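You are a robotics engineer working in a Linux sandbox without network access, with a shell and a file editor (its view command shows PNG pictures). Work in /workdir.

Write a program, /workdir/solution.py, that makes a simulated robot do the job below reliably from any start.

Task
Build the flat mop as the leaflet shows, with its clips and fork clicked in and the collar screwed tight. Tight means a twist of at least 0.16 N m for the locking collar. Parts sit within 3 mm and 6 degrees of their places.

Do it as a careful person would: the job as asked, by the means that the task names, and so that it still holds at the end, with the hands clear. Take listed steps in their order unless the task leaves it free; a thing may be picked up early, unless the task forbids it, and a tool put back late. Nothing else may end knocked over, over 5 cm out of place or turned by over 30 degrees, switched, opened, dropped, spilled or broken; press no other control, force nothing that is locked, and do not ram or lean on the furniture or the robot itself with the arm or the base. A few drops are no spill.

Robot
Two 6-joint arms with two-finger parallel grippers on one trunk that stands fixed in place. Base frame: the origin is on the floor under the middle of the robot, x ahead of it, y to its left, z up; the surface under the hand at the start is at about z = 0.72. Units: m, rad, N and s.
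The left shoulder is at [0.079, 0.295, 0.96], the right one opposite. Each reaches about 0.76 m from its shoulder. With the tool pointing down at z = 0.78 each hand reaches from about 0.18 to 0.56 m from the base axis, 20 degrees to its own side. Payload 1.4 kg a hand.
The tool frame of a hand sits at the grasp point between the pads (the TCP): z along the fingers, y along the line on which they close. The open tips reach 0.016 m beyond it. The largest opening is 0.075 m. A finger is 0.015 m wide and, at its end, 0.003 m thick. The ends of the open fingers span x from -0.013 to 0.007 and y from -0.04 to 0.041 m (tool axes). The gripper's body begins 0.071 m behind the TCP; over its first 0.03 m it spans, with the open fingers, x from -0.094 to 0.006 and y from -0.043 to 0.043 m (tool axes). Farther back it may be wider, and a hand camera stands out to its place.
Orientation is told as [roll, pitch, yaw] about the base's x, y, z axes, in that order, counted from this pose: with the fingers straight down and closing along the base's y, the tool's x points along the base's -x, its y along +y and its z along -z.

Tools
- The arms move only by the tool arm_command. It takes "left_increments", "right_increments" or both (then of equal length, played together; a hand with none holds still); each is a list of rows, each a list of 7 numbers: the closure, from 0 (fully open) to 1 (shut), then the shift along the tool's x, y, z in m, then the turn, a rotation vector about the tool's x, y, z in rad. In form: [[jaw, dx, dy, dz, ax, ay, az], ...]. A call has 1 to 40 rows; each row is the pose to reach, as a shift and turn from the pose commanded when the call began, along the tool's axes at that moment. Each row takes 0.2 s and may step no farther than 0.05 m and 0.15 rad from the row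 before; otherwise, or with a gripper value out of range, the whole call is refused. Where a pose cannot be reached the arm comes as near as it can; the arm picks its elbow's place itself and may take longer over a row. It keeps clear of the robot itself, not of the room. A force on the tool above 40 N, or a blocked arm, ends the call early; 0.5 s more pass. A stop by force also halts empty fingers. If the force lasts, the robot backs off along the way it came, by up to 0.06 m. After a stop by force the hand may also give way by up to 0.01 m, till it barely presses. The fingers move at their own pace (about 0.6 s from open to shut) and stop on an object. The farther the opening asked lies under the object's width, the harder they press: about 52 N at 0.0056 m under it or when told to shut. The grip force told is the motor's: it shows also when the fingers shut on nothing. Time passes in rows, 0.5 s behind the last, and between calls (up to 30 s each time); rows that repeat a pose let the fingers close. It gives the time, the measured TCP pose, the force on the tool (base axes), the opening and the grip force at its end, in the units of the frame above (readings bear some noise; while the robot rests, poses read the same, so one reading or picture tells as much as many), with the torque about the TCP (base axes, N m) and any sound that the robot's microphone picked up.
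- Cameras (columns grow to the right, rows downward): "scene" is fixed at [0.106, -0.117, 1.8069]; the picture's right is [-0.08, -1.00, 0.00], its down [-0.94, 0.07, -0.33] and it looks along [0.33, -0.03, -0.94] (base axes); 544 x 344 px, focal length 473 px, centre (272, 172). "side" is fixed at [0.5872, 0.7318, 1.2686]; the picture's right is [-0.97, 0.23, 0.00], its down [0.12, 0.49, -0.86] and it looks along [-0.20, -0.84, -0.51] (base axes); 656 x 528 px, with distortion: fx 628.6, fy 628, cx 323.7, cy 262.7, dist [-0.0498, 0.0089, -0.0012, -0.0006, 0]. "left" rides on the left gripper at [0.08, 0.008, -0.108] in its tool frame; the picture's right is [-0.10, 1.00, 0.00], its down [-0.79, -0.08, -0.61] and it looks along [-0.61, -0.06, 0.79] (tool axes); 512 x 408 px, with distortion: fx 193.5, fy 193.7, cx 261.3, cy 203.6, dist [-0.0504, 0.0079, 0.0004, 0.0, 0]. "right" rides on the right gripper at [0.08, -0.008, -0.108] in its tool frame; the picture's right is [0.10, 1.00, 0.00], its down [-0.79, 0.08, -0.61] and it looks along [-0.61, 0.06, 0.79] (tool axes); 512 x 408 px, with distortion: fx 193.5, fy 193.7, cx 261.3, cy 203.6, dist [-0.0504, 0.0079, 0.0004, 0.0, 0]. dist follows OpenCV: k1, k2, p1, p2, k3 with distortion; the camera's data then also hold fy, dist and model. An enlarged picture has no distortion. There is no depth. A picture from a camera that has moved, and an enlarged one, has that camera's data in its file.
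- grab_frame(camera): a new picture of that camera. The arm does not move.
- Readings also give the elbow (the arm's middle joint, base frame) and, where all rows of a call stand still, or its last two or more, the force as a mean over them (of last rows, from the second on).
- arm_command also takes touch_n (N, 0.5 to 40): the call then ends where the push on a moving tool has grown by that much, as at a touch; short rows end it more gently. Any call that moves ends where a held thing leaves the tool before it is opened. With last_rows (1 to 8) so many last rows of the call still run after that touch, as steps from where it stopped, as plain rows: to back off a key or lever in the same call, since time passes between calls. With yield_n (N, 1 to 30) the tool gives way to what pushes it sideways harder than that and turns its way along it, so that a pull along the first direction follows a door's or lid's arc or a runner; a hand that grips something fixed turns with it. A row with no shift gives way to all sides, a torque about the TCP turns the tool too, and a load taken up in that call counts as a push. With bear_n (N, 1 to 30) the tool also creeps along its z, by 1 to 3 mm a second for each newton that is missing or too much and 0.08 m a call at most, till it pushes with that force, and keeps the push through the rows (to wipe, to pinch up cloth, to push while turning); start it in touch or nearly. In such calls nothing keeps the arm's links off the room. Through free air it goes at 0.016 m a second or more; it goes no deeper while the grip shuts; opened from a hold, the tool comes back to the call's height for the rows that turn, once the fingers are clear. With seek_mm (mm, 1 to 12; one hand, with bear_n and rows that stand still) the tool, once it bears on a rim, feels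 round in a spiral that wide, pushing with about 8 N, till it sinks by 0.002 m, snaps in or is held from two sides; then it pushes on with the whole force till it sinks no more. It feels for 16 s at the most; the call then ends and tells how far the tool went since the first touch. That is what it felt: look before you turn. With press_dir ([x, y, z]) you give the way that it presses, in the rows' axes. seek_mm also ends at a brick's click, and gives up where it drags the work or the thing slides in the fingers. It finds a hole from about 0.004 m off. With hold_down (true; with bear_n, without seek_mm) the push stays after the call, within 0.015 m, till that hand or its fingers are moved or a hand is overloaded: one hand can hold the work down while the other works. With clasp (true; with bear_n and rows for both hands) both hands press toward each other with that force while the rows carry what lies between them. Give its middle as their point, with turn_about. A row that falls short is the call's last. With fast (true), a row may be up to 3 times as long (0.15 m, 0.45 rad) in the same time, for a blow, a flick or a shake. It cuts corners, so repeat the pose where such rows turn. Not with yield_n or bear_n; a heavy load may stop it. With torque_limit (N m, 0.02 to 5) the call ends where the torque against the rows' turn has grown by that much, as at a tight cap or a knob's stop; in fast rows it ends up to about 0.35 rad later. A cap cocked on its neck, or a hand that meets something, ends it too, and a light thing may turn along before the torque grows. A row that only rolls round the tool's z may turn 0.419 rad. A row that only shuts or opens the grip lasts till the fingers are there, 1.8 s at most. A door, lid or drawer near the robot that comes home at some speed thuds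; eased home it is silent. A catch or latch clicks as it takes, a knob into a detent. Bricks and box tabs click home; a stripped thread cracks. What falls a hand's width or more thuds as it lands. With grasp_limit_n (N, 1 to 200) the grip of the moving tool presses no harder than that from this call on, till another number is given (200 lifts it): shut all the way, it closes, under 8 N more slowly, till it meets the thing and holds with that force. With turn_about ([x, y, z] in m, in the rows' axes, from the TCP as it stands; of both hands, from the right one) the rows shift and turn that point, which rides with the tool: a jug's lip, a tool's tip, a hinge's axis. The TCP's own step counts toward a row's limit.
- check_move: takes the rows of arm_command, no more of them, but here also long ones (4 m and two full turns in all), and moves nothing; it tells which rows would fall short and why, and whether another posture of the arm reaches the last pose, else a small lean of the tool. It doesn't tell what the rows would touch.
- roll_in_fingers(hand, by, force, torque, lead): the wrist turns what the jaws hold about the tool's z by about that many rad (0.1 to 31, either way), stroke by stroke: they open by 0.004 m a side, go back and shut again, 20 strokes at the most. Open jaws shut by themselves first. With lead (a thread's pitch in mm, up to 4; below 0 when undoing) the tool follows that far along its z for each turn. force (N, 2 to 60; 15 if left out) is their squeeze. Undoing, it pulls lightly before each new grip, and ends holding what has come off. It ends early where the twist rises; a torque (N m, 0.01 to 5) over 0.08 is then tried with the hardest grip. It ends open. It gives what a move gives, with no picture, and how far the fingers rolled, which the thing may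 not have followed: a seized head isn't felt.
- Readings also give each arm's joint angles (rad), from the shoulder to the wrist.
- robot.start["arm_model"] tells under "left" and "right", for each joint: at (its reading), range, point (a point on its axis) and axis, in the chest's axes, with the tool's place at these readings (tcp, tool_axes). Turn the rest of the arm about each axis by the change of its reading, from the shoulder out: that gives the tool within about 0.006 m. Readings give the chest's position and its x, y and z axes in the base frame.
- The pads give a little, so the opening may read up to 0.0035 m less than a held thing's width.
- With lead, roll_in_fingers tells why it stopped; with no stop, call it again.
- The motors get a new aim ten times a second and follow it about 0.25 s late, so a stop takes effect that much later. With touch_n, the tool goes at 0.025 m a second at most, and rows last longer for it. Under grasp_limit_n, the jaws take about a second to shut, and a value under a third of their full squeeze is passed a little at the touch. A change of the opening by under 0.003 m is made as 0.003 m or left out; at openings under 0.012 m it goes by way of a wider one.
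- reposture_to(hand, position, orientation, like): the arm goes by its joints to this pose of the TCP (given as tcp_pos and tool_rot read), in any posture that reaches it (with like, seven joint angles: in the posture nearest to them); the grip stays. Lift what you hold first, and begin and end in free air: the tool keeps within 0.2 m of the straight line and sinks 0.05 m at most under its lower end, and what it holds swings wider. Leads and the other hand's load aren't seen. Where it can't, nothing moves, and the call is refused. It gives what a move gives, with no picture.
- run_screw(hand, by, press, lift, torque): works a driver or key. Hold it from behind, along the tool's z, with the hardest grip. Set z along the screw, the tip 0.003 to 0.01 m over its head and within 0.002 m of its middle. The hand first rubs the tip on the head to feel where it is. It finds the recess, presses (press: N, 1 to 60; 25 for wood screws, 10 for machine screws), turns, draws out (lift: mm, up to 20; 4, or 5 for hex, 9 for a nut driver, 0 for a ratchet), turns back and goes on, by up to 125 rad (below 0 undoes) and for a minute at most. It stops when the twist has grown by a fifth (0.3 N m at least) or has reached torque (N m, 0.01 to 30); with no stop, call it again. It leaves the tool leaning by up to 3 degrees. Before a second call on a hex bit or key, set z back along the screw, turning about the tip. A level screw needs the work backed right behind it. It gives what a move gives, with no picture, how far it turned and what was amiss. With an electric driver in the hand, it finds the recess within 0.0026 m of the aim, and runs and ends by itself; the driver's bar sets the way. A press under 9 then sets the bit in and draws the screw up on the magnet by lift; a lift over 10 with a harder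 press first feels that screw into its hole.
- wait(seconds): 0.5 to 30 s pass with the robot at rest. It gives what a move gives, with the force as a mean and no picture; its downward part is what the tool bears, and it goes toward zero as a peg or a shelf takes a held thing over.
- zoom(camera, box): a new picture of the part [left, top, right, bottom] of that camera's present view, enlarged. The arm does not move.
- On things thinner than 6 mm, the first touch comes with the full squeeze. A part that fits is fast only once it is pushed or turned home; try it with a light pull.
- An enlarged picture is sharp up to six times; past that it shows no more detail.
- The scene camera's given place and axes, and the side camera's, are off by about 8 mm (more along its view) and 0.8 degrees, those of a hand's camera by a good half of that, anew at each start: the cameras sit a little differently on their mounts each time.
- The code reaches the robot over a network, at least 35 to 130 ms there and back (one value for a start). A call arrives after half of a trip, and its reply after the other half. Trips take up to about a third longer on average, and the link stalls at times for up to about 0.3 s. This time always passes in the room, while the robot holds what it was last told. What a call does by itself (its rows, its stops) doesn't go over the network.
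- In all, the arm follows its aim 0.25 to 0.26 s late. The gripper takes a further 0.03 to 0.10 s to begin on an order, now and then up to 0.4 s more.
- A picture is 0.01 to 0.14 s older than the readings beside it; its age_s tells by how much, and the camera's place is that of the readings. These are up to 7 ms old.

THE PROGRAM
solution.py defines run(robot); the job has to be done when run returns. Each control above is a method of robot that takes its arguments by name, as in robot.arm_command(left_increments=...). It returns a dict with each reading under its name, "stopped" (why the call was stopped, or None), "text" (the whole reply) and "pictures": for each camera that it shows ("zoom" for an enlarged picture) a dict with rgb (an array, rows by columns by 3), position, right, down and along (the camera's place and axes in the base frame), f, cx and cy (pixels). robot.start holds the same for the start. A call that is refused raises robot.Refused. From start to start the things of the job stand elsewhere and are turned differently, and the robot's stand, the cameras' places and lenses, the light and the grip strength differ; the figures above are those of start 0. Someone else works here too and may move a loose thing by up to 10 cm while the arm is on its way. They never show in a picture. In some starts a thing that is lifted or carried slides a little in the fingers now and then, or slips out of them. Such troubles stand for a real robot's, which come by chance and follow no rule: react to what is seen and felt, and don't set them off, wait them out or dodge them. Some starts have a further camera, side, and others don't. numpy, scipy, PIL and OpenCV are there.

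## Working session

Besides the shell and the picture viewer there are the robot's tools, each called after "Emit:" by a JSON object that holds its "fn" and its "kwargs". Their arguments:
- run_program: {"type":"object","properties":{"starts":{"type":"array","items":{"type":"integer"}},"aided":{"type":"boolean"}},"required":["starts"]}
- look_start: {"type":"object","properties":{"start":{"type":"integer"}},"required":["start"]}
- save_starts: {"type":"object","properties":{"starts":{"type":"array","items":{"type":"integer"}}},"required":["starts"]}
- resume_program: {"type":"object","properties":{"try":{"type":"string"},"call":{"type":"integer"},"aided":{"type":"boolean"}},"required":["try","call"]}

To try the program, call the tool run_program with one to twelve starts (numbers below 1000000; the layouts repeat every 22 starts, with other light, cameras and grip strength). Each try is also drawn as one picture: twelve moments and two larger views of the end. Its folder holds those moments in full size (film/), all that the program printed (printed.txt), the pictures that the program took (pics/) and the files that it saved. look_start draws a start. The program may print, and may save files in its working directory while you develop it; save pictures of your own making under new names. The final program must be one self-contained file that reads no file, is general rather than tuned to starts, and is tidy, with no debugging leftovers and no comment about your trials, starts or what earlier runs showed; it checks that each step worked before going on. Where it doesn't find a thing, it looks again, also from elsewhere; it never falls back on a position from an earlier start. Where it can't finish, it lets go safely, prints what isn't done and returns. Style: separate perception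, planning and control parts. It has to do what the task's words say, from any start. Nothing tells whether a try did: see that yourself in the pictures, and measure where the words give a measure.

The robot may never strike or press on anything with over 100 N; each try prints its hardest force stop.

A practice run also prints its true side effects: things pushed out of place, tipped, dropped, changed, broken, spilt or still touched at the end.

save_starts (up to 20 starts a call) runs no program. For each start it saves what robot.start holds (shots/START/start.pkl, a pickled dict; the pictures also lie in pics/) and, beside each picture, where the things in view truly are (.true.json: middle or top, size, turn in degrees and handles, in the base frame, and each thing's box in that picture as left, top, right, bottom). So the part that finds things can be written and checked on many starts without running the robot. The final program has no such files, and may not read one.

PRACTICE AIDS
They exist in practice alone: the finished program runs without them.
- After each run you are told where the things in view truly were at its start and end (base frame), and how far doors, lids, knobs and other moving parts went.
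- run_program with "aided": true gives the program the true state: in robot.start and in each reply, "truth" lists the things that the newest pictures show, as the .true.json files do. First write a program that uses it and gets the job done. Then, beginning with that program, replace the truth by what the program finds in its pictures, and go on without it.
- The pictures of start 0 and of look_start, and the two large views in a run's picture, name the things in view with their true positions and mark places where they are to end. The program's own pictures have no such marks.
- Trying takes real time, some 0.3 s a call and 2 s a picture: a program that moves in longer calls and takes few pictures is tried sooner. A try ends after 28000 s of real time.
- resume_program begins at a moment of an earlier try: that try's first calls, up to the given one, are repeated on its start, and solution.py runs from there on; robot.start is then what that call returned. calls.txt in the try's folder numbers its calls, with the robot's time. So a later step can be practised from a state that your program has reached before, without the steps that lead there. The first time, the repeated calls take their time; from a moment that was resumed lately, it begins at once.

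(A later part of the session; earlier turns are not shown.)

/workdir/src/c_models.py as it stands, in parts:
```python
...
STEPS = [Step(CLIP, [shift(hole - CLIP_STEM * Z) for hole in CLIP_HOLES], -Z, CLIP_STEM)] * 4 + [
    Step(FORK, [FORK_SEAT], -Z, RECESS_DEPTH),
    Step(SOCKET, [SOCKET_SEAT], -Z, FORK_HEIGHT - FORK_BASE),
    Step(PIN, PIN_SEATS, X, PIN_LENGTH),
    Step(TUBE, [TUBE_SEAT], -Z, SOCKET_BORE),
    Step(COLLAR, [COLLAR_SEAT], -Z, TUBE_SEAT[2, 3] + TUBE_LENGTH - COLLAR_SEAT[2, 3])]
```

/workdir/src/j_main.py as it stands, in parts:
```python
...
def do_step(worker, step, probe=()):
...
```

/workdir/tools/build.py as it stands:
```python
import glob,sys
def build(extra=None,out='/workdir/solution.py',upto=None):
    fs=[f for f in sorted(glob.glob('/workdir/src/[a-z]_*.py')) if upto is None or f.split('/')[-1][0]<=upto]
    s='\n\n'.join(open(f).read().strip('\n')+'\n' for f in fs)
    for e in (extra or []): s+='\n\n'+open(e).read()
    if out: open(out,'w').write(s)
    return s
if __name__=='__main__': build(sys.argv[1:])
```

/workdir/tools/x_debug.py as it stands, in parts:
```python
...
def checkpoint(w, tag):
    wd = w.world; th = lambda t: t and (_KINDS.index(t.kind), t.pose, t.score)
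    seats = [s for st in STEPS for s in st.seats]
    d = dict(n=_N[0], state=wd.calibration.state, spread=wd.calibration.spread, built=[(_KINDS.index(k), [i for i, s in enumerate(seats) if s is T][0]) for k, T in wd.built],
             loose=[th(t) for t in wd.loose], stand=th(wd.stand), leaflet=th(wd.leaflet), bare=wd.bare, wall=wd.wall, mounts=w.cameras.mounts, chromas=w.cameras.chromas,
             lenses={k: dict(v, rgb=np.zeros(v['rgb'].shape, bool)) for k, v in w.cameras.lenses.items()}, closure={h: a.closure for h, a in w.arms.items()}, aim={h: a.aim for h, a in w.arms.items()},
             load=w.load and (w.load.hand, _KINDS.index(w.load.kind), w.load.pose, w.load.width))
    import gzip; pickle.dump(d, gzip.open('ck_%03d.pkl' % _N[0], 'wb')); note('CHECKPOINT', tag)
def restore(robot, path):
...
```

```bash
cd /workdir && cat src/h_control.py src/i_worker.py src/j_main.py tools/x_debug.py tools/x_exp.py
```

```text
# =============================================================================
# Control: the arms
# =============================================================================

ROW_SHIFT, ROW_TURN, MOST_ROWS = 0.04, 0.11, 40


def eased(count):
    """Shares of a way for that many rows, the first and last ones shorter."""
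    steps = np.minimum(np.minimum(np.arange(count), np.arange(count)[::-1]) + 1.0, 2)
    return np.cumsum(steps) / steps.sum()


def joint_rows(hand, start, goal, pace=1.0):
    shares = np.linspace(0, 1, 41)
    T = forward(hand, start + np.outer(shares, goal - start))
    turns = Rotation.from_matrix(T[1:, :3, :3] @ T[:-1, :3, :3].transpose(0, 2, 1)).magnitude()
    effort = np.maximum(np.linalg.norm(np.diff(T[:, :3, 3], axis=0), axis=1) / ROW_SHIFT, turns / ROW_TURN) / pace
    effort = np.r_[0, np.cumsum(effort + 1e-9)]
    shares = np.interp(eased(int(effort[-1]) + 2) * effort[-1], effort, shares)
    return list(forward(hand, start + np.outer(shares, goal - start)))


def line_rows(start, goal, step=0.012):
    way = gap(start, goal)
    count = int(max(np.linalg.norm(way[:3]) / step, np.linalg.norm(way[3:]) / (0.6 * ROW_TURN))) + 1
    return [nudge(start, way * (k + 1) / count) for k in range(count)]


class Arm:
    """One soft arm. It is told true poses, which its calibration turns into those of its readings.

    Its aim is the pose last commanded; the sounds heard during its calls are kept.
    """

    def __init__(self, link, hand, calibration):
        self.link, self.hand, self.calibration = link, hand, calibration
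        self.closure, self.aim, self.heard = 1 - self.width / WIDEST, self.reading, []

    def read(self, name):
        return np.array(self.link.readings[f"{self.hand}_{name}"], float)

    @property
    def reading(self):
        return pose(Rotation.from_euler("xyz", self.read("tool_rot")).as_matrix() @ TOOL_DOWN, self.read("tcp_pos"))

    @property
    def tool(self):
        return self.calibration.tool(self.hand, self.reading)

    @property
    def joints(self):
        return inverse(self.hand, self.tool)[0]

    @property
    def width(self):
        return float(self.read("gripper_width"))

    @property
    def push(self):
        """The force that the tool exerts."""
        return -self.read("wrist_force")

    def posture(self, tool=None):
        """The joint readings, now or when the tool has this pose."""
        return inverse(self.hand, self.reading if tool is None else self.calibration.reading(self.hand, tool))[0]

    def play(self, aims, **options):
        """Runs through the aims in as many calls as they need. A stop is trouble, unless the options ask for one."""
        while len(aims):
            steps = inv(self.aim) @ np.array(aims[:MOST_ROWS])
            turns = Rotation.from_matrix(steps[:, :3, :3]).as_rotvec()
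            count = np.argmax(np.r_[np.linalg.norm(turns, axis=1), np.inf] > 2)
            rows = np.c_[np.full(len(steps), np.clip(self.closure, 0, 1)), steps[:, :3, 3], turns][:count]
            reply = self.link.call("arm_command", **{f"{self.hand}_increments": rows.tolist()}, **options)
            self.heard += re.findall(r"heard: (.*)", reply["text"])
            self.aim, aims = aims[count - 1], aims[count:]
            if reply["stopped"] or "out of reach" in reply["text"]:
                self.aim = self.reading
            if reply["stopped"] and "as much as was asked" not in reply["stopped"]:
                raise Trouble(f"the {self.hand} arm {reply['stopped']}")
            if reply["stopped"]:
                return False
        return True

    def follow(self, postures, pace=1.0):
        postures = [inverse(self.hand, self.aim)[0], *postures]
        aims = [T for a, b in zip(postures, postures[1:]) for T in joint_rows(self.hand, a, b, pace)]
        self.play(aims + aims[-1:] * 2)

    def travel(self, route):
        self.follow([self.posture(T) for T in forward(self.hand, route[1:])])

    def slide(self, tool, step=0.012, **options):
        """Goes straight to a pose, keeping the lead that the aim has now; tells whether no touch ended it."""
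        lead = gap(self.reading, self.aim)
        aims = [nudge(self.calibration.reading(self.hand, T), lead) for T in line_rows(self.tool, tool, step)]
        return self.play(aims + aims[-1:] * 2, **options)

    def exert(self, force, point, torque=0 * Z, anchor=None):
        """Leans on what the hand touches so as to exert about this force at a point; no force lets it rest."""
        q = self.posture(anchor)
        self.follow([q + give(self.hand, q, point, force, torque)], 0.2)

    def relax(self):
        self.follow([self.posture()], 0.4)

    def open_to(self, width, **options):
        self.closure = 1 - min(width, WIDEST) / WIDEST
        self.play([self.aim], **options)


class Approach:
    """Stops of an arm near one pose, each with a run-up in which every joint moves as it will along the way.

    So play and friction act alike at each stop, and what the aim must lead by is learnt from the earlier ones.
    """

    def __init__(self, arm, tool, way):
        back = arm.posture(shift(-0.012 * unit(way)) @ tool) - arm.posture(tool)
        self.arm, self.way, self.leads = arm, unit(way), []
        self.run_up = np.where(back < -0.002, -1, 1) * np.clip(np.abs(back), 0.018, 0.07)

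    def settle(self, tool, tolerance=np.inf, point=PADS):
        """Comes to the pose, again and again till a point of the tool is that near its line."""
        arm, goal = self.arm, self.arm.posture(tool)
        for attempt in range(6):
            aim = goal + (np.mean(self.leads[-4:], axis=0) if self.leads else 0)
            arm.follow([aim + self.run_up, aim + self.run_up, aim], 0.5)
            self.leads.append(aim - arm.posture())
            miss = apply(arm.tool, point) - apply(tool, point)
            note("   settle", miss * 1000)
            if np.hypot(np.linalg.norm(np.cross(miss, self.way)), miss @ self.way / 4) < tolerance * (1 + attempt / 4):
                break


class Link:
    """The connection to the robot, with its newest readings."""

    def __init__(self, robot):
        self.robot, self.readings = robot, robot.start

    def call(self, name, **arguments):
        try:
            reply = getattr(self.robot, name)(**arguments)
        except self.robot.Refused as refusal:
            raise Trouble(f"{name} was refused: {refusal}") from refusal
        if "left_tcp_pos" in reply:
            self.readings = reply
        return reply
# =============================================================================
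# Control: looking around, taking and putting down
# =============================================================================

class Worker:
    """Moves the arms among the things on the table and keeps the world up to date."""

    def __init__(self, robot):
        self.link, calibration = Link(robot), Calibration()
        self.arms = {hand: Arm(self.link, hand, calibration) for hand in HANDS}
        self.cameras, self.world = Cameras(self.link, self.arms), World(calibration)
        self.load = None
        self.unknown = []

    def space(self, hand):
        return Space(hand, self.world.calibration.errors(hand), self.world.obstacles() + self.unknown,
                     self.arms[other_hand(hand)].joints)

    def cargo(self, hand):
        return self.load.cloud if self.load and self.load.hand == hand else None

    def travel(self, hand, joints):
        arm = self.arms[hand]
        route = self.space(hand).route(arm.joints, joints, arm.width, self.cargo(hand))
        if route is None:
            raise Trouble(f"the {hand} arm finds no free way")
        arm.travel(route)

    def park(self, *hands):
        for hand in hands:
            if joint_distance(self.arms[hand].joints, parked(hand)) > 0.03:
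                self.travel(hand, parked(hand))

    def go(self, hand, tool):
        self.park(other_hand(hand))
        self.travel(hand, inverse(hand, tool)[0])

    def wake(self):
        """Parks the arms over whatever lies below them, and fits the cameras and the arms to the scene."""
        world, cameras = self.world, self.cameras
        for hand, arm in self.arms.items():
            self.unknown = [box((0.3, -1, 0), (1, 1, min(arm.tool[2, 3] - 0.03, 0.99)))]
            world.wall = min(-0.62, arm.tool[1, 3] - 0.1)
            if arm.width < WIDEST - 2 * MM:
                arm.open_to(WIDEST)
            self.park(hand)
        wide = [cameras.balance(name) for name in HANDS + ("scene",)][-1]
        world.calibration.loosen_plate(0, find_plate(cameras, wide))
        mounted = {hand: cameras.fit_mount(hand) for hand in HANDS}
        seen = world.plate
        for hand in HANDS:
            sight_plate(cameras, world, hand, 0.05)
        cameras.mounts["scene"] = shift((world.plate - seen)[:3, 3]) @ cameras.mounts["scene"]
        wide.camera = cameras.pose("scene")
        world.leaflet = next(iter(search(LEAFLET, [wide], world.built_things(), 1, doubt=10)), None)
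        tiles = cameras.tiles("scene")
        world.wall = right_edge(bare_table(tiles))
        world.stand = next(iter(search(STAND, tiles, world.fixtures(), 1, doubt=6)), None)
        self.unknown = [box((0.15, -1, 0), (1, 1, TABLE_Z + 0.085))]
        if world.stand:
            self.unknown.append(drum(((0.04, 0), (0.04, 0.23)), world.stand.pose, 12))
        for hand in HANDS:
            self.calibrate(hand, mounted[hand])
        self.unknown = []

    def calibrate(self, hand, mounted):
        """Looks at the plate from postures that differ as much as they can."""
        arm = self.arms[hand]
        self.park(other_hand(hand))
        choices = viewpoints(self.space(hand), self.world.plate[:3, 3], (0.25, 0.3, 0.36, 0.43, 0.5), WIDEST)
        visited = [arm.joints]
        for _ in range(4 if choices else 0):
            visited.append(max(choices, key=lambda q: min(np.linalg.norm(q - other) for other in visited)))
            self.travel(hand, visited[-1])
            mounted = mounted or self.cameras.fit_mount(hand)
            sight_plate(self.cameras, self.world, hand, 0.03 if len(visited) < 4 else 0.012)

    def survey(self, steps):
        """Finds the plate, the stand and the parts that these steps need."""
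        world, cameras = self.world, self.cameras
        self.park(*HANDS)
        seen = PLATE.twin_near(find_plate(cameras, cameras.look("scene")), world.plate)
        world.loose = []
        world.calibration.loosen_plate(0.02, seen)
        sight_plate(cameras, world, "right", 0.03)
        correction = gap(seen, world.plate) * (1, 1, 1, 0, 0, 1)
        cameras.mounts["scene"] = nudge(shift(seen[:3, 3]), correction) @ shift(-seen[:3, 3]) @ cameras.mounts["scene"]
        views = cameras.tiles("scene")
        world.bare = bare_table(views)
        world.stand = None
        world.stand = next(iter(search(STAND, views, world.fixtures(), 1)), None)
        kinds = [step.kind for step in steps]
        if TUBE in kinds:
            world.loose.append(Thing(TUBE, world.stand.pose @ shift(STAND_FLOOR * Z)))
        for kind in (CLIP, COLLAR, PIN, FORK, SOCKET):
            if kind in kinds:
                world.loose += search(kind, views, world.fixtures() + world.loose, kinds.count(kind))[:kinds.count(kind)]

    def pick(self, step, thing):
        """Takes a part as the plan for its step says, after a close look at it."""
        for _ in range(4):
            visit = plan_pick(self.world, step, thing)
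            arm, planned = self.arms[visit.hand], thing.pose
            self.park(other_hand(arm.hand))
            arm.open_to(visit.grasp.width + FINGER_GAP)
            hover = visit.tool @ shift(-STAND_OFF * Z)
            self.go(arm.hand, hover)
            approach = Approach(arm, hover, hover[:3, 2])
            approach.settle(hover)
            fit = sight_thing(self.cameras, self.world, arm.hand, thing, 0.02)
            thing.pose = thing.kind.twin_near(fit.pose, planned)
            tool = thing.pose @ inv(planned) @ visit.tool
            change = gap(visit.tool, tool)
            if np.linalg.norm(change[:3]) < 10 * MM and np.linalg.norm(change[3:]) < 6 * DEG:
                break
        else:
            raise Trouble(f"the {thing.kind.name} does not keep its place")
        approach.settle(tool @ shift(-STAND_OFF * Z), 1 * MM)
        arm.slide(tool, 0.005, touch_n=8)
        note("pick miss", gap(tool, arm.tool)[:3] * 1000)
        if np.linalg.norm(gap(arm.tool, tool)[:3]) > 5 * MM:
            raise Trouble(f"the fingers met something on the way to the {thing.kind.name}")
        in_hand = inv(arm.tool) @ thing.pose
        arm.open_to(0)
        if abs(arm.width + 1.5 * MM - visit.grasp.width) > 5 * MM:
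            raise Trouble(f"the fingers missed the {thing.kind.name}")
        self.world.loose.remove(thing)
        in_hand[1, 3] = inv(visit.grasp.tool)[1, 3]
        self.load = Load(arm.hand, thing.kind, in_hand, visit.grasp.width)
        arm.slide(shift(visit.station.out) @ arm.tool, 0.008)
        self.check_load(afresh=True)

    def check_load(self, afresh=False, also=()):
        """Measures how the part sits in the fingers; gives the view, which also holds the further points."""
        load, arm = self.load, self.arms[self.load.hand]
        corners = apply(arm.tool @ load.pose, load.kind.hull.corners)
        view = self.cameras.look(load.hand, np.vstack([around(point, 0.01) for point in (*corners, *also)]))
        load.pose = sight_load(view, arm.tool, load, self.world.blockers(), afresh)
        return view

    def let_go(self):
        """Opens the fingers and draws them back; the part's pose is given."""
        load, self.load = self.load, None
        arm = self.arms[load.hand]
        part = arm.tool @ load.pose
        arm.open_to(load.width + FINGER_GAP * 0.8)
        arm.slide(arm.tool @ shift(-STAND_OFF * Z), 0.008)
        return part

    def put_down(self, visit):
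        """Sets the held part down at a station on the way, and looks where it has come to lie."""
        load, arm = self.load, self.arms[visit.hand]
        hover = shift(visit.station.out) @ visit.tool
        self.go(arm.hand, hover)
        self.check_load()
        tool = visit.pose @ inv(load.pose)
        Approach(arm, tool, -Z).settle(shift(0.01 * Z) @ tool, 2 * MM)
        arm.slide(shift(-3 * MM * Z) @ tool, 0.002)
        note("down", gap(tool, arm.tool)[:3] * 1000, arm.push)
        arm.relax()
        thing = Thing(load.kind, self.let_go())
        self.world.loose.append(thing)
        thing.pose = sight_thing(self.cameras, self.world, arm.hand, thing, 0.01).pose
        return thing

    def line_up(self, step, visit, tolerance=0.4 * MM):
        """Brings the held part by sight to just before its seat; gives the seat's pose."""
        load, arm = self.load, self.arms[visit.hand]
        before = shift(-(step.depth + HOVER) * step.way)
        tip = step.way * (load.kind.hull.corners @ step.way).max()
        seat = visit.pose
        way = seat[:3, :3] @ step.way
        target = shift(-6 * MM * way) @ seat @ before @ inv(load.pose)
        self.go(arm.hand, shift(-0.008 * way) @ target)
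        approach = Approach(arm, target, way)
        for attempt in range(5):
            approach.settle(target, 0.3 * MM if attempt else np.inf, apply(load.pose, tip))
            close_up = self.check_load(also=[apply(seat @ before, tip) + 0.012 * way])
            plate = sight_plate(self.cameras, self.world, arm.hand, 0, [close_up], load)
            part = arm.tool @ load.pose
            seat = load.kind.twin_near(plate @ visit.station.seat, part)
            target = seat @ before @ inv(load.pose)
            miss = apply(inv(seat @ before) @ part, tip) - tip
            aside, lean = np.linalg.norm(np.cross(miss, step.way)), np.linalg.norm(gap(part, seat)[3:])
            note("line", attempt, miss * 1000, gap(part, seat)[3:] / DEG)
            if aside < tolerance * (1 + attempt / 4) and lean < 1.5 * DEG and abs(miss @ step.way) < 2 * MM:
                break
        return seat, approach
def note(*a): pass
def insert(worker, step, visit, probe=()):
    load, arm = worker.load, worker.arms[visit.hand]
    for off in list(probe) + [(0, 0)]:
        seat, approach = worker.line_up(step, visit)
        way = seat[:3, :3] @ step.way
        v = arm.tool[:3, 1]; u = np.cross(v, way)
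        start = shift((off[0] * u + off[1] * v) * MM) @ arm.tool
        if any(off): approach.settle(start, 0.3 * MM)
        left = lambda: ((seat - arm.tool @ load.pose)[:3, 3] @ way) * 1000
        go = left() * MM + 4 * MM if not any(off) else left() * MM - step.depth + min(step.depth, 0.012 if step.kind not in (SOCKET, PIN) else 0.025) + 2 * MM
        arm.slide(shift(go * way) @ arm.tool, 0.002)
        d = (arm.tool - start)[:3, 3] * 1000
        note("IN", step.kind.name, off, 'entered', step.depth * 1000 - left(), 'left', left(), 'aside', np.array([d @ u, d @ v]), 'push', arm.push)
        if any(off):
            arm.relax(); arm.slide(shift(-0.005 * way) @ start, 0.004); worker.world.calibration.loosen_plate(2 * MM)
    arm.heard = []
    for f in {CLIP: (5, 10, 15, 20, 25, 30), FORK: (5, 10, 15, 20, 25, 30), PIN: (2, 4)}.get(step.kind, (3, 6)):
        arm.exert(f * way, apply(arm.tool, PADS))
        d = (arm.tool - start)[:3, 3] * 1000
        note("PRESS", f, 'left', left(), 'aside', np.array([d @ u, d @ v]), 'push', arm.push, arm.heard)
        if arm.heard: break
    arm.relax()
    note("RELAX left", left(), arm.push)
    worker.let_go()
    worker.world.built.append((step.kind, visit.station.seat))
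    worker.world.calibration.loosen_plate(2 * MM)
    plate = sight_plate(worker.cameras, worker.world, arm.hand)
    T = plate @ visit.station.seat
    view = worker.cameras.look(arm.hand, np.vstack([around(c, 0.01) for c in apply(T, step.kind.hull.corners)]))
    fit = fit_edges(step.kind.shape, T, [view], belief(3 * MM, 3 * DEG), 4 * MM, [s for t in worker.world.built_things()[:-1] for s in t.solids])
    _save(view, step.kind.shape, fit.pose, 'seated')
    note("SEATED", gap(T, fit.pose) * np.r_[[1000] * 3, [1 / DEG] * 3], fit.score, _truth(step.kind, apply(T, step.kind.middle)))


def do_step(worker, step, probe=()):
    thing = min((thing for thing in worker.world.loose if thing.kind is step.kind), key=lambda thing: thing.middle[0])
    for _ in range(5):
        worker.pick(step, thing)
        load = worker.load
        visit = plan_place(worker.world, step, load.hand, Grasp(inv(load.pose), load.width))
        if visit.station.seat is not None:
            checkpoint(worker, 'holding')
            return insert(worker, step, visit, probe)
        thing = worker.put_down(visit)
import pickle, time, os, sys, traceback, json
np.set_printoptions(precision=2, suppress=True, linewidth=200)
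_LOG = open('log.txt', 'w'); _N = [0]; _W = [None]; _TRUTH = {}; _FITS = []
def note(*a):
    print('[%d %.0fs]' % (_N[0], time.process_time()), *[('%.3f' % x if isinstance(x, float) else x) for x in a], file=_LOG, flush=True)
_call = Link.call
def _logged(self, name, **kw):
    _N[0] += 1
    r = _call(self, name, **kw)
    for t in r.get('truth', []):
        if 'size' in t: _TRUTH.setdefault(t['name'], []).append((_N[0], t))
    if name != 'zoom':
        h = 'left' if 'left_increments' in kw else 'right'
        opts = {k: v for k, v in kw.items() if 'increments' not in k}
        txt = r['text']; lines = [l for l in txt.split('\n') if not l.startswith(('left', 'right', 'time', 'chest'))]
        rows = kw.get(h + '_increments', [])
        if opts or r['stopped'] or len(rows) == 1 or lines:
            note('  cmd', h, len(rows), {k: (np.round(v, 2) if isinstance(v, list) else v) for k, v in opts.items()}, 'F', np.array(r[h + '_wrist_force']), 'T', np.array(r[h + '_torque']), 'w %.1f' % (r[h + '_gripper_width'] * 1000), '|', ' / '.join(lines)[:400])
    return r
Link.call = _logged
KN={'mop plate':PLATE,'cloth clip':CLIP,'swivel fork':FORK,'handle socket':SOCKET,'pivot pin':PIN,'handle tube':TUBE,'locking collar':COLLAR,'handle stand':STAND}
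def _truth(kind, middle):
    name = [n for n, k in KN.items() if k is kind]
    ts = _TRUTH.get(name[0], []) if name else []
    if not ts: return ''
    ts = [t for n, t in ts if n >= ts[-1][0] - (8 if kind is CLIP else 0)]
    t = min(ts[::-1], key=lambda t: np.linalg.norm(t['centre'] - middle))
    return 'err %s true %s yaw %s tilt %s' % (((middle - t['centre']) * 1000).round(1), t['centre'], t['yaw'], t['tilt'])
def _save(view, shape, T, txt, blockers=()):
    im = ((np.clip(view.image, 0, 255) / 255) ** 0.65 * 255).astype(np.uint8)
    e = visible_edges(shape, T, view, blockers)
    for p, w in zip(e.uv, e.weight): cv2.circle(im, (int(round(p[0])), int(round(p[1]))), 1, (0, 255, 0) if w == 1 else (255, 0, 255), -1)
    cv2.putText(im, txt, (4, 22), 0, 0.7, (255, 255, 0), 2)
    cv2.imwrite('fit_%03d_%s.jpg' % (_N[0], txt.split()[0]), im[..., ::-1])
_fit = fit_edges
def fit_edges(shape, T, views, *a, **k):
    f = _fit(shape, T, views, *a, **k); _FITS.append((f, shape, views)); del _FITS[:-40]; return f
def _wrap(name, last=False):
    inner = globals()[name]
    def outer(*a, **k):
        del _FITS[:]
        try: return inner(*a, **k)
        finally:
            if _FITS:
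                f, shape, views = _FITS[-1] if last else max(_FITS, key=lambda x: x[0].score)
                txt = '%s %.2f %.2f n%d' % (name.split('_')[1], f.support, f.colour, f.count)
                _save(views[-1], shape, f.pose, txt)
                extra = ''
                if name == 'sight_thing': extra = a[3].kind.name + ' ' + _truth(a[3].kind, apply(f.pose, a[3].kind.middle)) + ' yaw %.1f' % np.degrees(heading(f.pose[:3, 0]))
                if name == 'sight_plate': extra = _truth(PLATE, apply(a[1].plate, PLATE.middle)) + ' yaw %.1f' % np.degrees(heading(a[1].plate[:3, 0]))
                if name == 'sight_load': extra = gap(a[1] @ shift(PADS), f.pose); extra = np.r_[extra[:3] @ a[1][:3, :3] * 1000, extra[3:] @ a[1][:3, :3] / DEG]
                note(' ', txt, extra)
    globals()[name] = outer
_wrap('sight_thing'); _wrap('sight_plate', True); _wrap('sight_load'); _wrap('find_plate'); _wrap('fit_fingertips')
_first = Transfer.first_visit
def _first_logged(self, *a):
    v = _first(self, *a)
    note('plan', ','.join(u.hand[0] + '%d' % (np.degrees(np.arccos(-u.tool[2, 2].clip(-1, 1))) * np.sign(-u.tool[2, 0])) for u in self.chain), 'cost', float(self.total), 'at', v.tool[:3, 3])
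    return v
Transfer.first_visit = _first_logged
_survey = Worker.survey
def _survey_logged(self, *a, **k):
    try: return _survey(self, *a, **k)
    finally:
        for t in self.world.loose + [self.world.stand, self.world.leaflet]:
            if t: note('  found', t.kind.name, t.score, t.middle, _truth(t.kind, t.middle))
        note('  wall', self.world.wall)
Worker.survey = _survey_logged
_KINDS = [PLATE, LEAFLET, STAND, CLIP, FORK, SOCKET, PIN, TUBE, COLLAR]
def checkpoint(w, tag):
    wd = w.world; th = lambda t: t and (_KINDS.index(t.kind), t.pose, t.score)
    seats = [s for st in STEPS for s in st.seats]
    d = dict(n=_N[0], state=wd.calibration.state, spread=wd.calibration.spread, built=[(_KINDS.index(k), [i for i, s in enumerate(seats) if s is T][0]) for k, T in wd.built],
             loose=[th(t) for t in wd.loose], stand=th(wd.stand), leaflet=th(wd.leaflet), bare=wd.bare, wall=wd.wall, mounts=w.cameras.mounts, chromas=w.cameras.chromas,
             lenses={k: dict(v, rgb=np.zeros(v['rgb'].shape, bool)) for k, v in w.cameras.lenses.items()}, closure={h: a.closure for h, a in w.arms.items()}, aim={h: a.aim for h, a in w.arms.items()},
             load=w.load and (w.load.hand, _KINDS.index(w.load.kind), w.load.pose, w.load.width))
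    import gzip; pickle.dump(d, gzip.open('ck_%03d.pkl' % _N[0], 'wb')); note('CHECKPOINT', tag)
def restore(robot, path):
    import gzip; d = pickle.load(gzip.open(path)); robot.start['pictures'] = d['lenses']; w = Worker(robot); wd = w.world; _N[0] = d['n']
    th = lambda t: t and Thing(_KINDS[t[0]], t[1], t[2]); seats = [s for st in STEPS for s in st.seats]
    wd.calibration.state, wd.calibration.spread = d['state'], d['spread']; wd.built = [(_KINDS[k], seats[i]) for k, i in d['built']]
    wd.loose = [th(t) for t in d['loose']]; wd.stand, wd.leaflet, wd.bare, wd.wall = th(d['stand']), th(d['leaflet']), d['bare'], d['wall']
    w.cameras.mounts, w.cameras.chromas = d['mounts'], d['chromas']
    for h, a in w.arms.items(): a.closure = d['closure'][h]; a.aim = d.get('aim', {}).get(h, a.aim)
    if d['load']: w.load = Load(d['load'][0], _KINDS[d['load'][1]], *d['load'][2:])
    return w
def guarded(f):
    def run(robot):
        try: f(robot)
        except Exception as e:
            note(traceback.format_exc()[-900:]); print('ended:', repr(e)[:150])
        note('END')
    return run
@guarded
def run(robot):
    w = restore(robot, '/workdir/runs/012_start0/ck_044.pkl')
    P = [(1.5, 0), (-1.5, 0), (0, 1.5), (0, -1.5)]; Q = [(3, 0), (-3, 0), (0, 3)]
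    for k, step in enumerate(STEPS[:8]):
        checkpoint(w, k); do_step(w, step, {0: P, 1: Q, 4: P, 5: P, 7: P}.get(k, ()))
    checkpoint(w, 'end')
```

View /workdir/start0/pics/000_side.png

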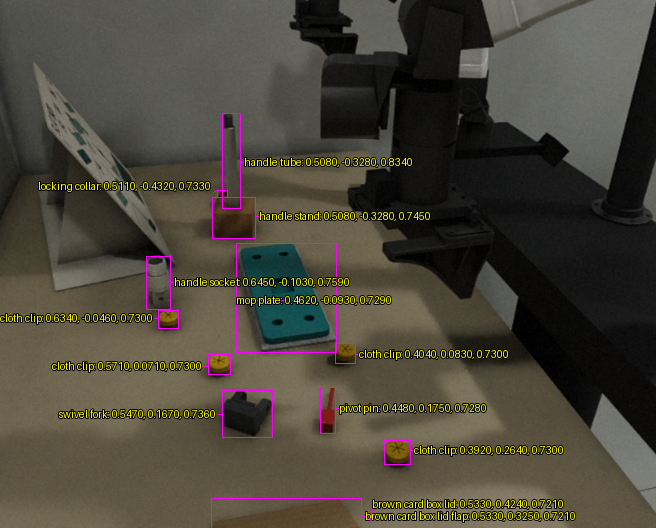

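```bash
cd /workdir && tail -60 runs/014_start0/log.txt | cut -c1-220; ls runs/014_start0 | head -50; cat shots/0/pics/*scene.true.json | head -c 3000
```

```text
[226 15s] IN clip (-3, 0) entered 1.309 left 7.691 aside [-0.56 -0.86] push [ 1.  -0.4 -6.2]
[230 15s]    settle [-1.06  2.82  1.23]
[231 16s]   load 0.73 0.87 n57 [-0.04 -0.04  0.06  0.   -0.01  0.  ]
[232 16s]   plate 0.77 0.93 n235 err [ 3.3 -0.8  0. ] true [0.461, -0.093, 0.729] yaw -89.0 tilt 0 yaw 91.3
[232 16s] line 0 [3.57 0.32 7.39] [ 0.2   0.37 -0.  ]
[233 16s]    settle [-1.29 -0.91 -0.07]
[234 16s]    settle [-0.79  0.25  0.33]
[235 16s]    settle [ 0.36  0.14 -0.36]
[236 16s]   load 0.67 0.92 n57 [-0.21  0.09  0.32 -0.04 -0.19 -0.01]
[237 16s]   plate 0.69 0.92 n209 err [ 3.2 -0.9  0. ] true [0.461, -0.093, 0.729] yaw -89.0 tilt 0 yaw 91.2
[237 16s] line 1 [ 0.07 -0.46 -0.12] [-0.07  0.35 -0.  ]
[238 16s]    settle [-0.11 -0.3  -0.13]
[239 16s]    settle [ 0.4  -0.08  0.38]
[240 16s]    settle [ 1.13 -0.13  0.28]
[241 16s]    settle [-1.08 -0.   -0.97]
[242 16s]    settle [-0.3   0.55  0.49]
[243 16s]    settle [-0.3   0.81  0.07]
[244 16s] IN clip (0, 3) entered 1.251 left 7.749 aside [0.   0.57] push [ 3.3  0.7 -5.7]
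[248 16s]    settle [-1.58  3.21  1.23]
[249 16s]   load 0.69 0.92 n57 [-0.37  0.03  0.59 -0.01 -0.26 -0.01]
[250 16s]   plate 0.77 0.96 n237 err [ 3.5 -1.   0. ] true [0.461, -0.093, 0.729] yaw -89.0 tilt 0 yaw 91.2
[250 16s] line 0 [4.19 1.03 7.2 ] [-0.18  0.45  0.  ]
[251 16s]    settle [-0.74 -0.78 -0.73]
[252 16s]    settle [ 0.68  0.38 -0.43]
[253 16s]    settle [-0.25 -0.11  0.29]
[254 17s]   load 0.69 0.89 n57 [-0.15 -0.    0.23  0.02 -0.15  0.  ]
[255 17s]   plate 0.70 0.91 n210 err [ 3.3 -1.   0. ] true [0.461, -0.093, 0.729] yaw -89.0 tilt 0 yaw 91.2
[255 17s] line 1 [-0.04 -0.22  0.25] [ 0.07 -0.07  0.  ]
[256 17s] IN clip (0, 0) entered 8.934 left 0.066 aside [-0.09 -0.37] push [ 1.4 -0.6 -3. ]
[257 17s] PRESS 5 left -0.313 aside [-2.03  0.57] push [-1.  -0.3 -6.1] []
[258 17s] PRESS 10 left -1.003 aside [-2.45  1.16] push [ -1.7  -0.4 -11.1] []
[259 17s]   cmd right 5 {} F [ 2.3  0.  15.3] T [ 0.05  0.11 -0.02] w 26.4 | heard: snap
[259 17s] PRESS 15 left -2.586 aside [-3.27  1.83] push [ -2.3  -0.  -15.3] ['snap']
[260 17s] RELAX left -0.651 [-0.5  1.1 -1.6]
[261 17s]   cmd right 1 {} F [-1.4 -1.   1. ] T [-0.04  0.    0.04] w 44.4 | 
[263 17s]   plate 0.80 0.98 n237 err [2.5 0.2 0. ] true [0.461, -0.093, 0.729] yaw -89.0 tilt 0 yaw 91.3
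[264 17s] SEATED [ 0.04 -0.03  0.49  0.39  0.02  0.04] 0.428 err [ 1.5  0.8 -0.5] true [0.441, -0.189, 0.74] yaw -105.0 tilt 0
[264 17s] CHECKPOINT 2
[264 17s] plan l-18,l-18 cost 1.226 at [0.58 0.07 0.75]
[266 17s]   cmd left 1 {} F [-0.3 -0.3 -0.6] T [-0.03  0.01 -0.01] w 48.3 | 
[269 18s]    settle [-1.23  0.75  1.35]
[270 18s]   thing 0.95 0.97 n64 clip err [ 2.8 -0.2 -0.7] true [0.571, 0.071, 0.73] yaw -161.0 tilt 0 yaw 3.9
[271 18s]    settle [ 0.32  0.22 -0.68]
[272 18s]   cmd left 14 {'touch_n': 8} F [ 7.6 -1.  -1.8] T [0.01 0.03 0.02] w 48.3 | stopped in row 3 (left hand): the force on the tool changed by as much as was asked; the commanded pose now lies on the row's line, as
[272 18s] pick miss [-2.18 16.94 54.32]
[272 18s] Traceback (most recent call last):
  File "solution.py", line 1969, in run
    try: f(robot)
         ~^^^^^^^
  File "solution.py", line 1981, in run
    checkpoint(w, k); do_step(w, step, {0: P, 1: Q, 4: P, 5: P, 7: P}.get(k, ()))
                      ~~~~~~~^^^^^^^^^^^^^^^^^^^^^^^^^^^^^^^^^^^^^^^^^^^^^^^^^^^^
  File "solution.py", line 1872, in do_step
    worker.pick(step, thing)
    ~~~~~~~~~~~^^^^^^^^^^^^^
  File "solution.py", line 1765, in pick
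    raise Trouble(f"the fingers met something on the way to the {thing.kind.name}")
<run_path>.Trouble: the fingers met something on the way to the clip

[272 18s] END
calls.txt
ck_044.pkl
ck_053.pkl
ck_168.pkl
ck_196.pkl
ck_264.pkl
film
film.png
fit_048_thing.jpg
fit_053_load.jpg
fit_057_load.jpg
fit_058_plate.jpg
fit_060_load.jpg
fit_061_plate.jpg
fit_071_load.jpg
fit_072_plate.jpg
fit_078_load.jpg
fit_079_plate.jpg
fit_091_load.jpg
fit_092_plate.jpg
fit_098_load.jpg
fit_099_plate.jpg
fit_106_load.jpg
fit_107_plate.jpg
fit_109_load.jpg
fit_110_plate.jpg
fit_119_load.jpg
fit_120_plate.jpg
fit_126_load.jpg
fit_127_plate.jpg
fit_131_load.jpg
fit_132_plate.jpg
fit_143_load.jpg
fit_144_plate.jpg
fit_151_load.jpg
fit_152_plate.jpg
fit_158_load.jpg
fit_159_plate.jpg
fit_167_plate.jpg
fit_168_seated.jpg
fit_172_thing.jpg
fit_178_load.jpg
fit_180_load.jpg
fit_186_thing.jpg
fit_191_thing.jpg
fit_196_load.jpg
fit_199_load.jpg
fit_200_plate.jpg
fit_204_load.jpg
fit_205_plate.jpg
{"time_s": 0.0, "things": [{"name": "mop plate", "centre": [0.462, -0.093, 0.729], "size": [0.272, 0.107, 0.018], "yaw": -89.0, "tilt": 0, "foot_top_z": [0.72, 0.738], "box": [190, 156, 306, 208]}, {"name": "handle socket", "centre": [0.645, -0.103, 0.759], "size": [0.032, 0.032, 0.078], "yaw": 95.0, "tilt": 0, "foot_top_z": [0.72, 0.798], "box": [240, 94, 253, 118]}, {"name": "pivot pin", "centre": [0.448, 0.175, 0.728], "size": [0.07, 0.016, 0.016], "yaw": 70.0, "tilt": 0, "foot_top_z": [0.72, 0.736], "box": [120, 186, 149, 198]}, {"name": "handle tube", "centre": [0.508, -0.328, 0.834], "size": [0.022, 0.022, 0.212], "yaw": -101.0, "tilt": 0, "foot_top_z": [0.728, 0.94], "box": [340, 116, 361, 155]}, {"name": "cloth clip", "centre": [0.404, 0.083, 0.73], "size": [0.028, 0.028, 0.019], "yaw": 164.0, "tilt":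 0, "foot_top_z": [0.72, 0.739], "box": [167, 202, 180, 215]}, {"name": "cloth clip", "centre": [0.634, -0.046, 0.73], "size": [0.028, 0.028, 0.019], "yaw": 58.0, "tilt": 0, "foot_top_z": [0.72, 0.739], "box": [219, 111, 230, 122]}, {"name": "cloth clip", "centre": [0.571, 0.071, 0.73], "size": [0.028, 0.028, 0.019], "yaw": -161.0, "tilt": 0, "foot_top_z": [0.72, 0.739], "box": [172, 136, 184, 148]}, {"name": "cloth clip", "centre": [0.392, 0.264, 0.73], "size": [0.028, 0.028, 0.019], "yaw": -153.0, "tilt": 0, "foot_top_z": [0.72, 0.739], "box": [89, 213, 101, 225]}, {"name": "swivel fork", "centre": [0.547, 0.167, 0.736], "size": [0.043, 0.033, 0.044], "yaw": -36.0, "tilt": 90, "foot_top_z": [0.72, 0.753], "box": [124, 140, 151, 165]}, {"name": "locking collar", "centre": [0.511, -0.432, 0.733], "size": [0.039, 0.039, 0.027], "yaw": 143.0, "tilt": 0, "foot_top_z": [0.72, 0.747], "box": [375, 143, 393, 161]}, {"name": "brown card box lid flap", "centre": [0.533, 0.325, 0.721], "handles": [[0.533, 0.312, 0.721]], "moves": "turns", "axis": [-1.0, 0.0, 0.0], "pivot": [0.533, 0.345, 0.721], "now": 0.0, "shut_open": [90.0, 0.0], "box": [67, 138, 85, 160]}, {"name": "brown card box right lid wing", "centre": [0.432, 0.421, 0.721], "handles": [[0.418, 0.41, 0.721]], "moves": "turns", "axis": [0.0, 1.0, 0.0], "pivot": [0.451, 0.424, 0.721], "now": 0.0, "shut_open": [90.0, 0.0], "box": [8, 200, 32, 218]}, {"name": "handle stand", "centre": [0.508, -0.328, 0.745], "size": [0.07, 0.07, 0.05], "yaw": -101.0, "tilt": 0, "foot_top_z": [0.72, 0.77], "box": [326, 135, 360, 173]}, {"name": "brown card box lid", "centre": [0.533, 0.424, 0.721], "moves": "turns", "axis": [-1.0, 0.0, 0.0], "pivot": [0.533, 0.503, 0.721], "now": 0.0, "shut_open": [90.0, 0.0], "box": [22, 154, 67, 200]}, {"name":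 "brown card box right back ear", "centre": [0.422, 0.528, 0.721], "handles": [[0.426, 0.507, 0.721]], "moves": "turns", "axis": [-1.0, 0.0, 0.0], "pivot": [0.421, 0.556, 0.721], "now": 0.0, "shut_open": [90.0, 0.0]}, {"name": "brown card box left lid wing", "centre": [0.634, 0.421, 0.721], "handles": [[0.648, 0.41, 0.721]], "moves": "turns", "axis": [0.0, -1.0, 0.0], "piv
```

```bash
cd /workdir && sed -i 's/arm.slide(tool, 0.005, touch_n=8)/arm.slide(tool, 0.006)/' src/i_worker.py && cat > tools/x_exp.py <<'EOF'
@guarded
def run(robot):
    w = restore(robot, '/workdir/runs/014_start0/ck_264.pkl')
    P = [(1.5, 0), (0, 1.5), (3, 0), (0, -3)]
    for k, step in list(enumerate(STEPS[:8]))[2:]:
        checkpoint(w, k); do_step(w, step, {4: P, 5: P, 7: P}.get(k, ()))
    checkpoint(w, 'end')
EOF
python tools/build.py tools/x_debug.py tools/x_exp.py; sed -n 260,266p runs/014_start0/calls.txt | cut -c1-150
```

```text
260 424.1 s arm_command
261 425.1 s arm_command
262 427.8 s arm_command
263 428.0 s zoom
264 428.2 s zoom
265 432.9 s arm_command
266 434.3 s arm_command
```

Emit:
{"fn": "resume_program", "kwargs": {"try": "014_start0", "call": 264, "aided": true}}

```text
start 0: the program ran to its end; ended at 566 s after 74 calls; force stops 0; side effects: fm clip1 is still touched; picture: runs/015_start0/film.png
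truly, at the start (base frame, m): mop plate middle [0.462, -0.093, 0.729], turned -89.0 degrees; handle socket middle [0.645, -0.103, 0.759], turned 95.0 degrees; pivot pin middle [0.448, 0.175, 0.728], turned 70.0 degrees; handle tube middle [0.508, -0.328, 0.834], turned -101.0 degrees; cloth clip middle [0.404, 0.083, 0.73], turned 164.0 degrees; cloth clip middle [0.634, -0.046, 0.73], turned 58.0 degrees; cloth clip middle [0.571, 0.071, 0.73], turned -161.0 degrees; cloth clip middle [0.392, 0.264, 0.73], turned -153.0 degrees; swivel fork middle [0.547, 0.167, 0.736], turned -36.0 degrees; locking collar middle [0.511, -0.432, 0.733], turned 143.0 degrees; brown card box lid flap middle [0.533, 0.325, 0.721], turned to 0.0 degrees (shut 90.0, open 0.0); brown card box right lid wing middle [0.432, 0.421, 0.721], turned to 0.0 degrees (shut 90.0, open 0.0); handle stand middle [0.508, -0.328, 0.745], turned -101.0 degrees; brown card box lid middle [0.533, 0.424, 0.721], turned to 0.0 degrees (shut 90.0, open 0.0); brown card box right back ear middle [0.422, 0.528, 0.721], turned to 0.0 degrees (shut 90.0, open 0.0); brown card box left lid wing middle [0.634, 0.421, 0.721], turned to 0.0 degrees (shut 90.0, open 0.0)
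truly, at the end (base frame, m): mop plate middle [0.46, -0.093, 0.729], turned -88.0 degrees; handle socket middle [0.645, -0.103, 0.759], turned 95.0 degrees; pivot pin middle [0.448, 0.175, 0.728], turned 70.0 degrees; handle tube middle [0.508, -0.328, 0.834], turned -101.0 degrees; cloth clip middle [0.44, -0.188, 0.739], turned -104.0 degrees; cloth clip middle [0.476, -0.191, 0.751], turned 88.0 degrees; cloth clip middle [0.48, 0.003, 0.74], turned -153.0 degrees; cloth clip middle [0.434, 0.002, 0.739], turned 69.0 degrees; swivel fork middle [0.547, 0.167, 0.736], turned -36.0 degrees; locking collar middle [0.511, -0.432, 0.733], turned 143.0 degrees; handle stand middle [0.508, -0.328, 0.745], turned -101.0 degrees; leaflet middle [0.757, -0.397, 0.853], turned -78.0 degrees; brown card box right lid wing middle [0.432, 0.421, 0.721], turned to 0.0 degrees (shut 90.0, open 0.0); brown card box lid flap middle [0.533, 0.325, 0.721], turned to 0.0 degrees (shut 90.0, open 0.0)
truly, parts that move: brown card box lid flap turns from 90 (shut) to 0 (open) degrees: 0 at the start, 0 to 0 on the way, 0 at the end; brown card box right lid wing turns from 90 (shut) to 0 (open) degrees: 0 at the start, 0 to 0 on the way, 0 at the end; brown card box lid turns from 90 (shut) to 0 (open) degrees: 0 at the start, 0 to 0 on the way, 0 at the end; brown card box right back ear turns from 90 (shut) to 0 (open) degrees: 0 at the start, 0 to 0 on the way, 0 at the end; brown card box left lid wing turns from 90 (shut) to 0 (open) degrees: 0 at the start, 0 to 0 on the way, 0 at the end; brown card box back wall turns from 90 (shut) to 0 (open) degrees: -0 at the start, -0 to -0 on the way, -0 at the end
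ended: Trouble('the right arm stopped in row 9 (right hand): the arm was blocked; the commanded pose is now the measured one')
```

```bash
cd /workdir && cut -c1-210 runs/015_start0/log.txt | tail -90
```

```text
[274 1s]   cmd left 1 {} F [-2.   0.   0.3] T [0.   0.04 0.  ] w 26.3 | 
[276 2s]   load 0.76 0.88 n54 [ -0.15  -0.19   2.14   0.22 -27.27   0.13]
[276 2s] plan l-18 cost 0.518 at [0.49 0.01 0.76]
[276 2s] CHECKPOINT holding
[278 2s]    settle [-0.38 -0.64  4.49]
[279 2s]   load 0.56 0.96 n54 [-0.1  -0.27  0.04 -0.22  0.52 -0.06]
[280 2s]   plate 0.89 0.98 n235 err [ 2.3 -0.3  0. ] true [0.461, -0.093, 0.729] yaw -89.0 tilt 0 yaw 91.2
[280 2s] line 0 [0.34 0.8  9.57] [ 1.08 -0.12 -0.  ]
[281 2s]    settle [-0.39  0.27 -1.15]
[282 2s]    settle [ 0.29  0.24 -0.71]
[283 2s]    settle [ 0.36  0.73 -0.11]
[284 2s]    settle [ 0.23 -0.01  0.77]
[285 3s]   load 0.60 0.97 n54 [-0.93  0.05  1.52 -0.1   0.04 -0.04]
[286 3s]   plate 0.86 0.97 n218 err [ 2.2 -0.3  0. ] true [0.461, -0.093, 0.729] yaw -89.0 tilt 0 yaw 91.2
[286 3s] line 1 [ 0.3  -0.01  1.16] [-0.02 -0.24 -0.  ]
[287 3s] IN clip (0, 0) entered 5.642 left 3.358 aside [0.79 0.01] push [ 1.8 -1.  -2.7]
[288 3s] PRESS 5 left -1.331 aside [-1.48  1.42] push [-3.3  0.5 -3.9] []
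[289 3s] PRESS 10 left -2.925 aside [-1.98  2.38] push [ 0.1 -0.9 -8.9] []
[290 3s] PRESS 15 left -4.013 aside [-2.51  3.23] push [ -2.3   0.1 -14.4] []
[291 3s] PRESS 20 left -5.397 aside [-3.07  4.4 ] push [ -2.    1.  -19.6] []
[292 3s] PRESS 25 left -7.610 aside [-3.23  7.1 ] push [ -0.   -1.8 -24.4] []
[293 3s] PRESS 30 left -13.292 aside [-4.02  9.97] push [ -3.8   0.2 -27.9] []
[294 3s] RELAX left -0.619 [-3.3  0.5 -2.8]
[295 3s]   cmd left 1 {} F [1.5 0.2 1.4] T [-0.03  0.03 -0.02] w 44.2 | 
[297 3s]   plate 0.81 0.98 n254 err [3.5 1.8 0. ] true [0.46, -0.093, 0.729] yaw -88.0 tilt 0 yaw 92.0
[298 3s] SEATED [ 0.41 -0.21  1.71  0.33 -0.14 -0.  ] 0.440 err [ 2.3  2.  -2.1] true [0.481, 0.003, 0.742] yaw 179.0 tilt 1
[298 3s] CHECKPOINT 3
[298 4s] plan r41,r41 cost 3.909 at [ 0.63 -0.05  0.75]
[300 4s]   cmd right 1 {} F [0.7 0.5 0. ] T [-0.01  0.   -0.01] w 48.4 | 
[302 4s]    settle [-4.96  4.02  0.73]
[303 4s]   thing 0.94 0.93 n88 clip err [ 7.4 -1.5  1.4] true [0.634, -0.046, 0.73] yaw 58.0 tilt 0 yaw 3.5
[304 4s]    settle [ 1.25 -1.    0.1 ]
[305 4s]    settle [ 0.76 -0.56 -0.47]
[306 4s] pick miss [0.14 0.3  0.1 ]
[307 4s]   cmd right 1 {} F [1.7 2.6 0.9] T [-0.02  0.06  0.01] w 26.5 | 
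[309 4s]   load 0.67 0.83 n74 [-0.14  0.09 -0.85  0.02 -0.47 -0.02]
[309 4s] plan r40 cost 2.184 at [ 0.48 -0.19  0.75]
[309 4s] CHECKPOINT holding
[311 5s]    settle [-2.21  2.12  0.51]
[312 5s]   load 0.56 0.82 n76 [ 0.24 -0.03 -0.32 -0.05  0.41  0.03]
[313 5s]   plate 0.75 0.95 n304 err [3.3 0.4 0. ] true [0.46, -0.093, 0.729] yaw -88.0 tilt 0 yaw 91.8
[313 5s] line 0 [0.55 5.73 5.83] [-0.07 -0.08  0.  ]
[314 5s]    settle [ 0.23  0.16 -0.5 ]
[315 5s]    settle [ 0.24 -0.01 -0.29]
[316 5s]   load 0.58 0.83 n74 [-0.3   0.04  0.43 -0.08 -0.21  0.07]
[317 5s]   plate 0.77 0.97 n276 err [ 3.3 -0.   0. ] true [0.46, -0.093, 0.729] yaw -88.0 tilt 0 yaw 91.8
[317 5s] line 1 [ 1.04 -0.17 -0.28] [-0.06  0.23  0.  ]
[318 5s]    settle [-1.18 -0.31 -1.16]
[319 5s]    settle [-0.22 -0.45 -0.14]
[320 5s]    settle [ 1.11 -0.26  0.43]
[321 5s]    settle [ 0.04 -0.23 -0.13]
[322 6s]   load 0.54 0.95 n51 [-4.83 -0.23 12.63  0.28 13.29 -0.33]
[323 6s]   plate 0.76 0.96 n278 err [ 3.4 -0.2  0. ] true [0.46, -0.093, 0.729] yaw -88.0 tilt 0 yaw 91.8
[323 6s] line 2 [ 7.48 -2.56 -6.14] [  4.17 -12.64  -0.02]
[324 6s]    settle [ 0.53 -0.37 -0.41]
[325 6s]    settle [-0.31  0.09 -0.77]
[326 6s]   load 0.69 0.80 n67 [  7.23   0.12 -10.61  -0.29 -13.08  -0.  ]
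[327 6s]   plate 0.72 0.90 n276 err [ 3.4 -0.2  0. ] true [0.46, -0.093, 0.729] yaw -88.0 tilt 0 yaw 91.8
[327 6s] line 3 [ 3.6  -0.03 -1.45] [-0.79  0.44 -0.  ]
[328 6s]    settle [0.6  0.7  0.17]
[329 6s]    settle [-0.47  0.73 -0.64]
[330 6s]    settle [-0.67  0.53 -0.84]
[331 6s]    settle [0.4  0.12 0.08]
[332 6s]   load 0.72 0.81 n74 [  7.19  -0.33  -9.75   0.63 -13.03  -0.02]
[333 6s]   plate 0.74 0.86 n297 err [ 3.2 -0.3  0. ] true [0.46, -0.093, 0.729] yaw -88.0 tilt 0 yaw 91.7
[333 6s] line 4 [ 3.18 -0.84  0.27] [-0.09  0.52 -0.  ]
[334 6s] IN clip (0, 0) entered 2.989 left 6.011 aside [-3.74 -0.29] push [ 4.1  0.4 -6.1]
[335 6s] PRESS 5 left 5.659 aside [-3.48  1.36] push [-1.1 -0.3 -4.4] []
[336 6s] PRESS 10 left 4.349 aside [-1.87  1.95] push [ 0.4  0.6 -9.5] []
[337 6s] PRESS 15 left 1.616 aside [1.33 2.07] push [  0.1   0.5 -15.1] []
[338 6s]   cmd right 9 {} F [-0.2 -0.7  0.5] T [ 0.03 -0.08  0.  ] w 26.4 | stops so far: 1 / stopped in row 9 (right hand): the arm was blocked; the commanded pose is now the measured one
[338 6s] , in run
    checkpoint(w, k); do_step(w, step, {4: P, 5: P, 7: P}.get(k, ()))
                      ~~~~~~~^^^^^^^^^^^^^^^^^^^^^^^^^^^^^^^^^^^^^^^^
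  File "solution.py", line 1877, in do_step
    return insert(worker, step, visit, probe)
  File "solution.py", line 1852, in insert
    arm.exert(f * way, apply(arm.tool, PADS))
    ~~~~~~~~~^^^^^^^^^^^^^^^^^^^^^^^^^^^^^^^^
  File "solution.py", line 1594, in exert
    self.follow([q + give(self.hand, q, point, force, torque)], 0.2)
    ~~~~~~~~~~~^^^^^^^^^^^^^^^^^^^^^^^^^^^^^^^^^^^^^^^^^^^^^^^^^^^^^
  File "solution.py", line 1580, in follow
    self.play(aims + aims[-1:] * 2)
    ~~~~~~~~~^^^^^^^^^^^^^^^^^^^^^^
  File "solution.py", line 1572, in play
    raise Trouble(f"the {self.hand} arm {reply['stopped']}")
<run_path>.Trouble: the right arm stopped in row 9 (right hand): the arm was blocked; the commanded pose is now the measured one

[338 6s] END
```

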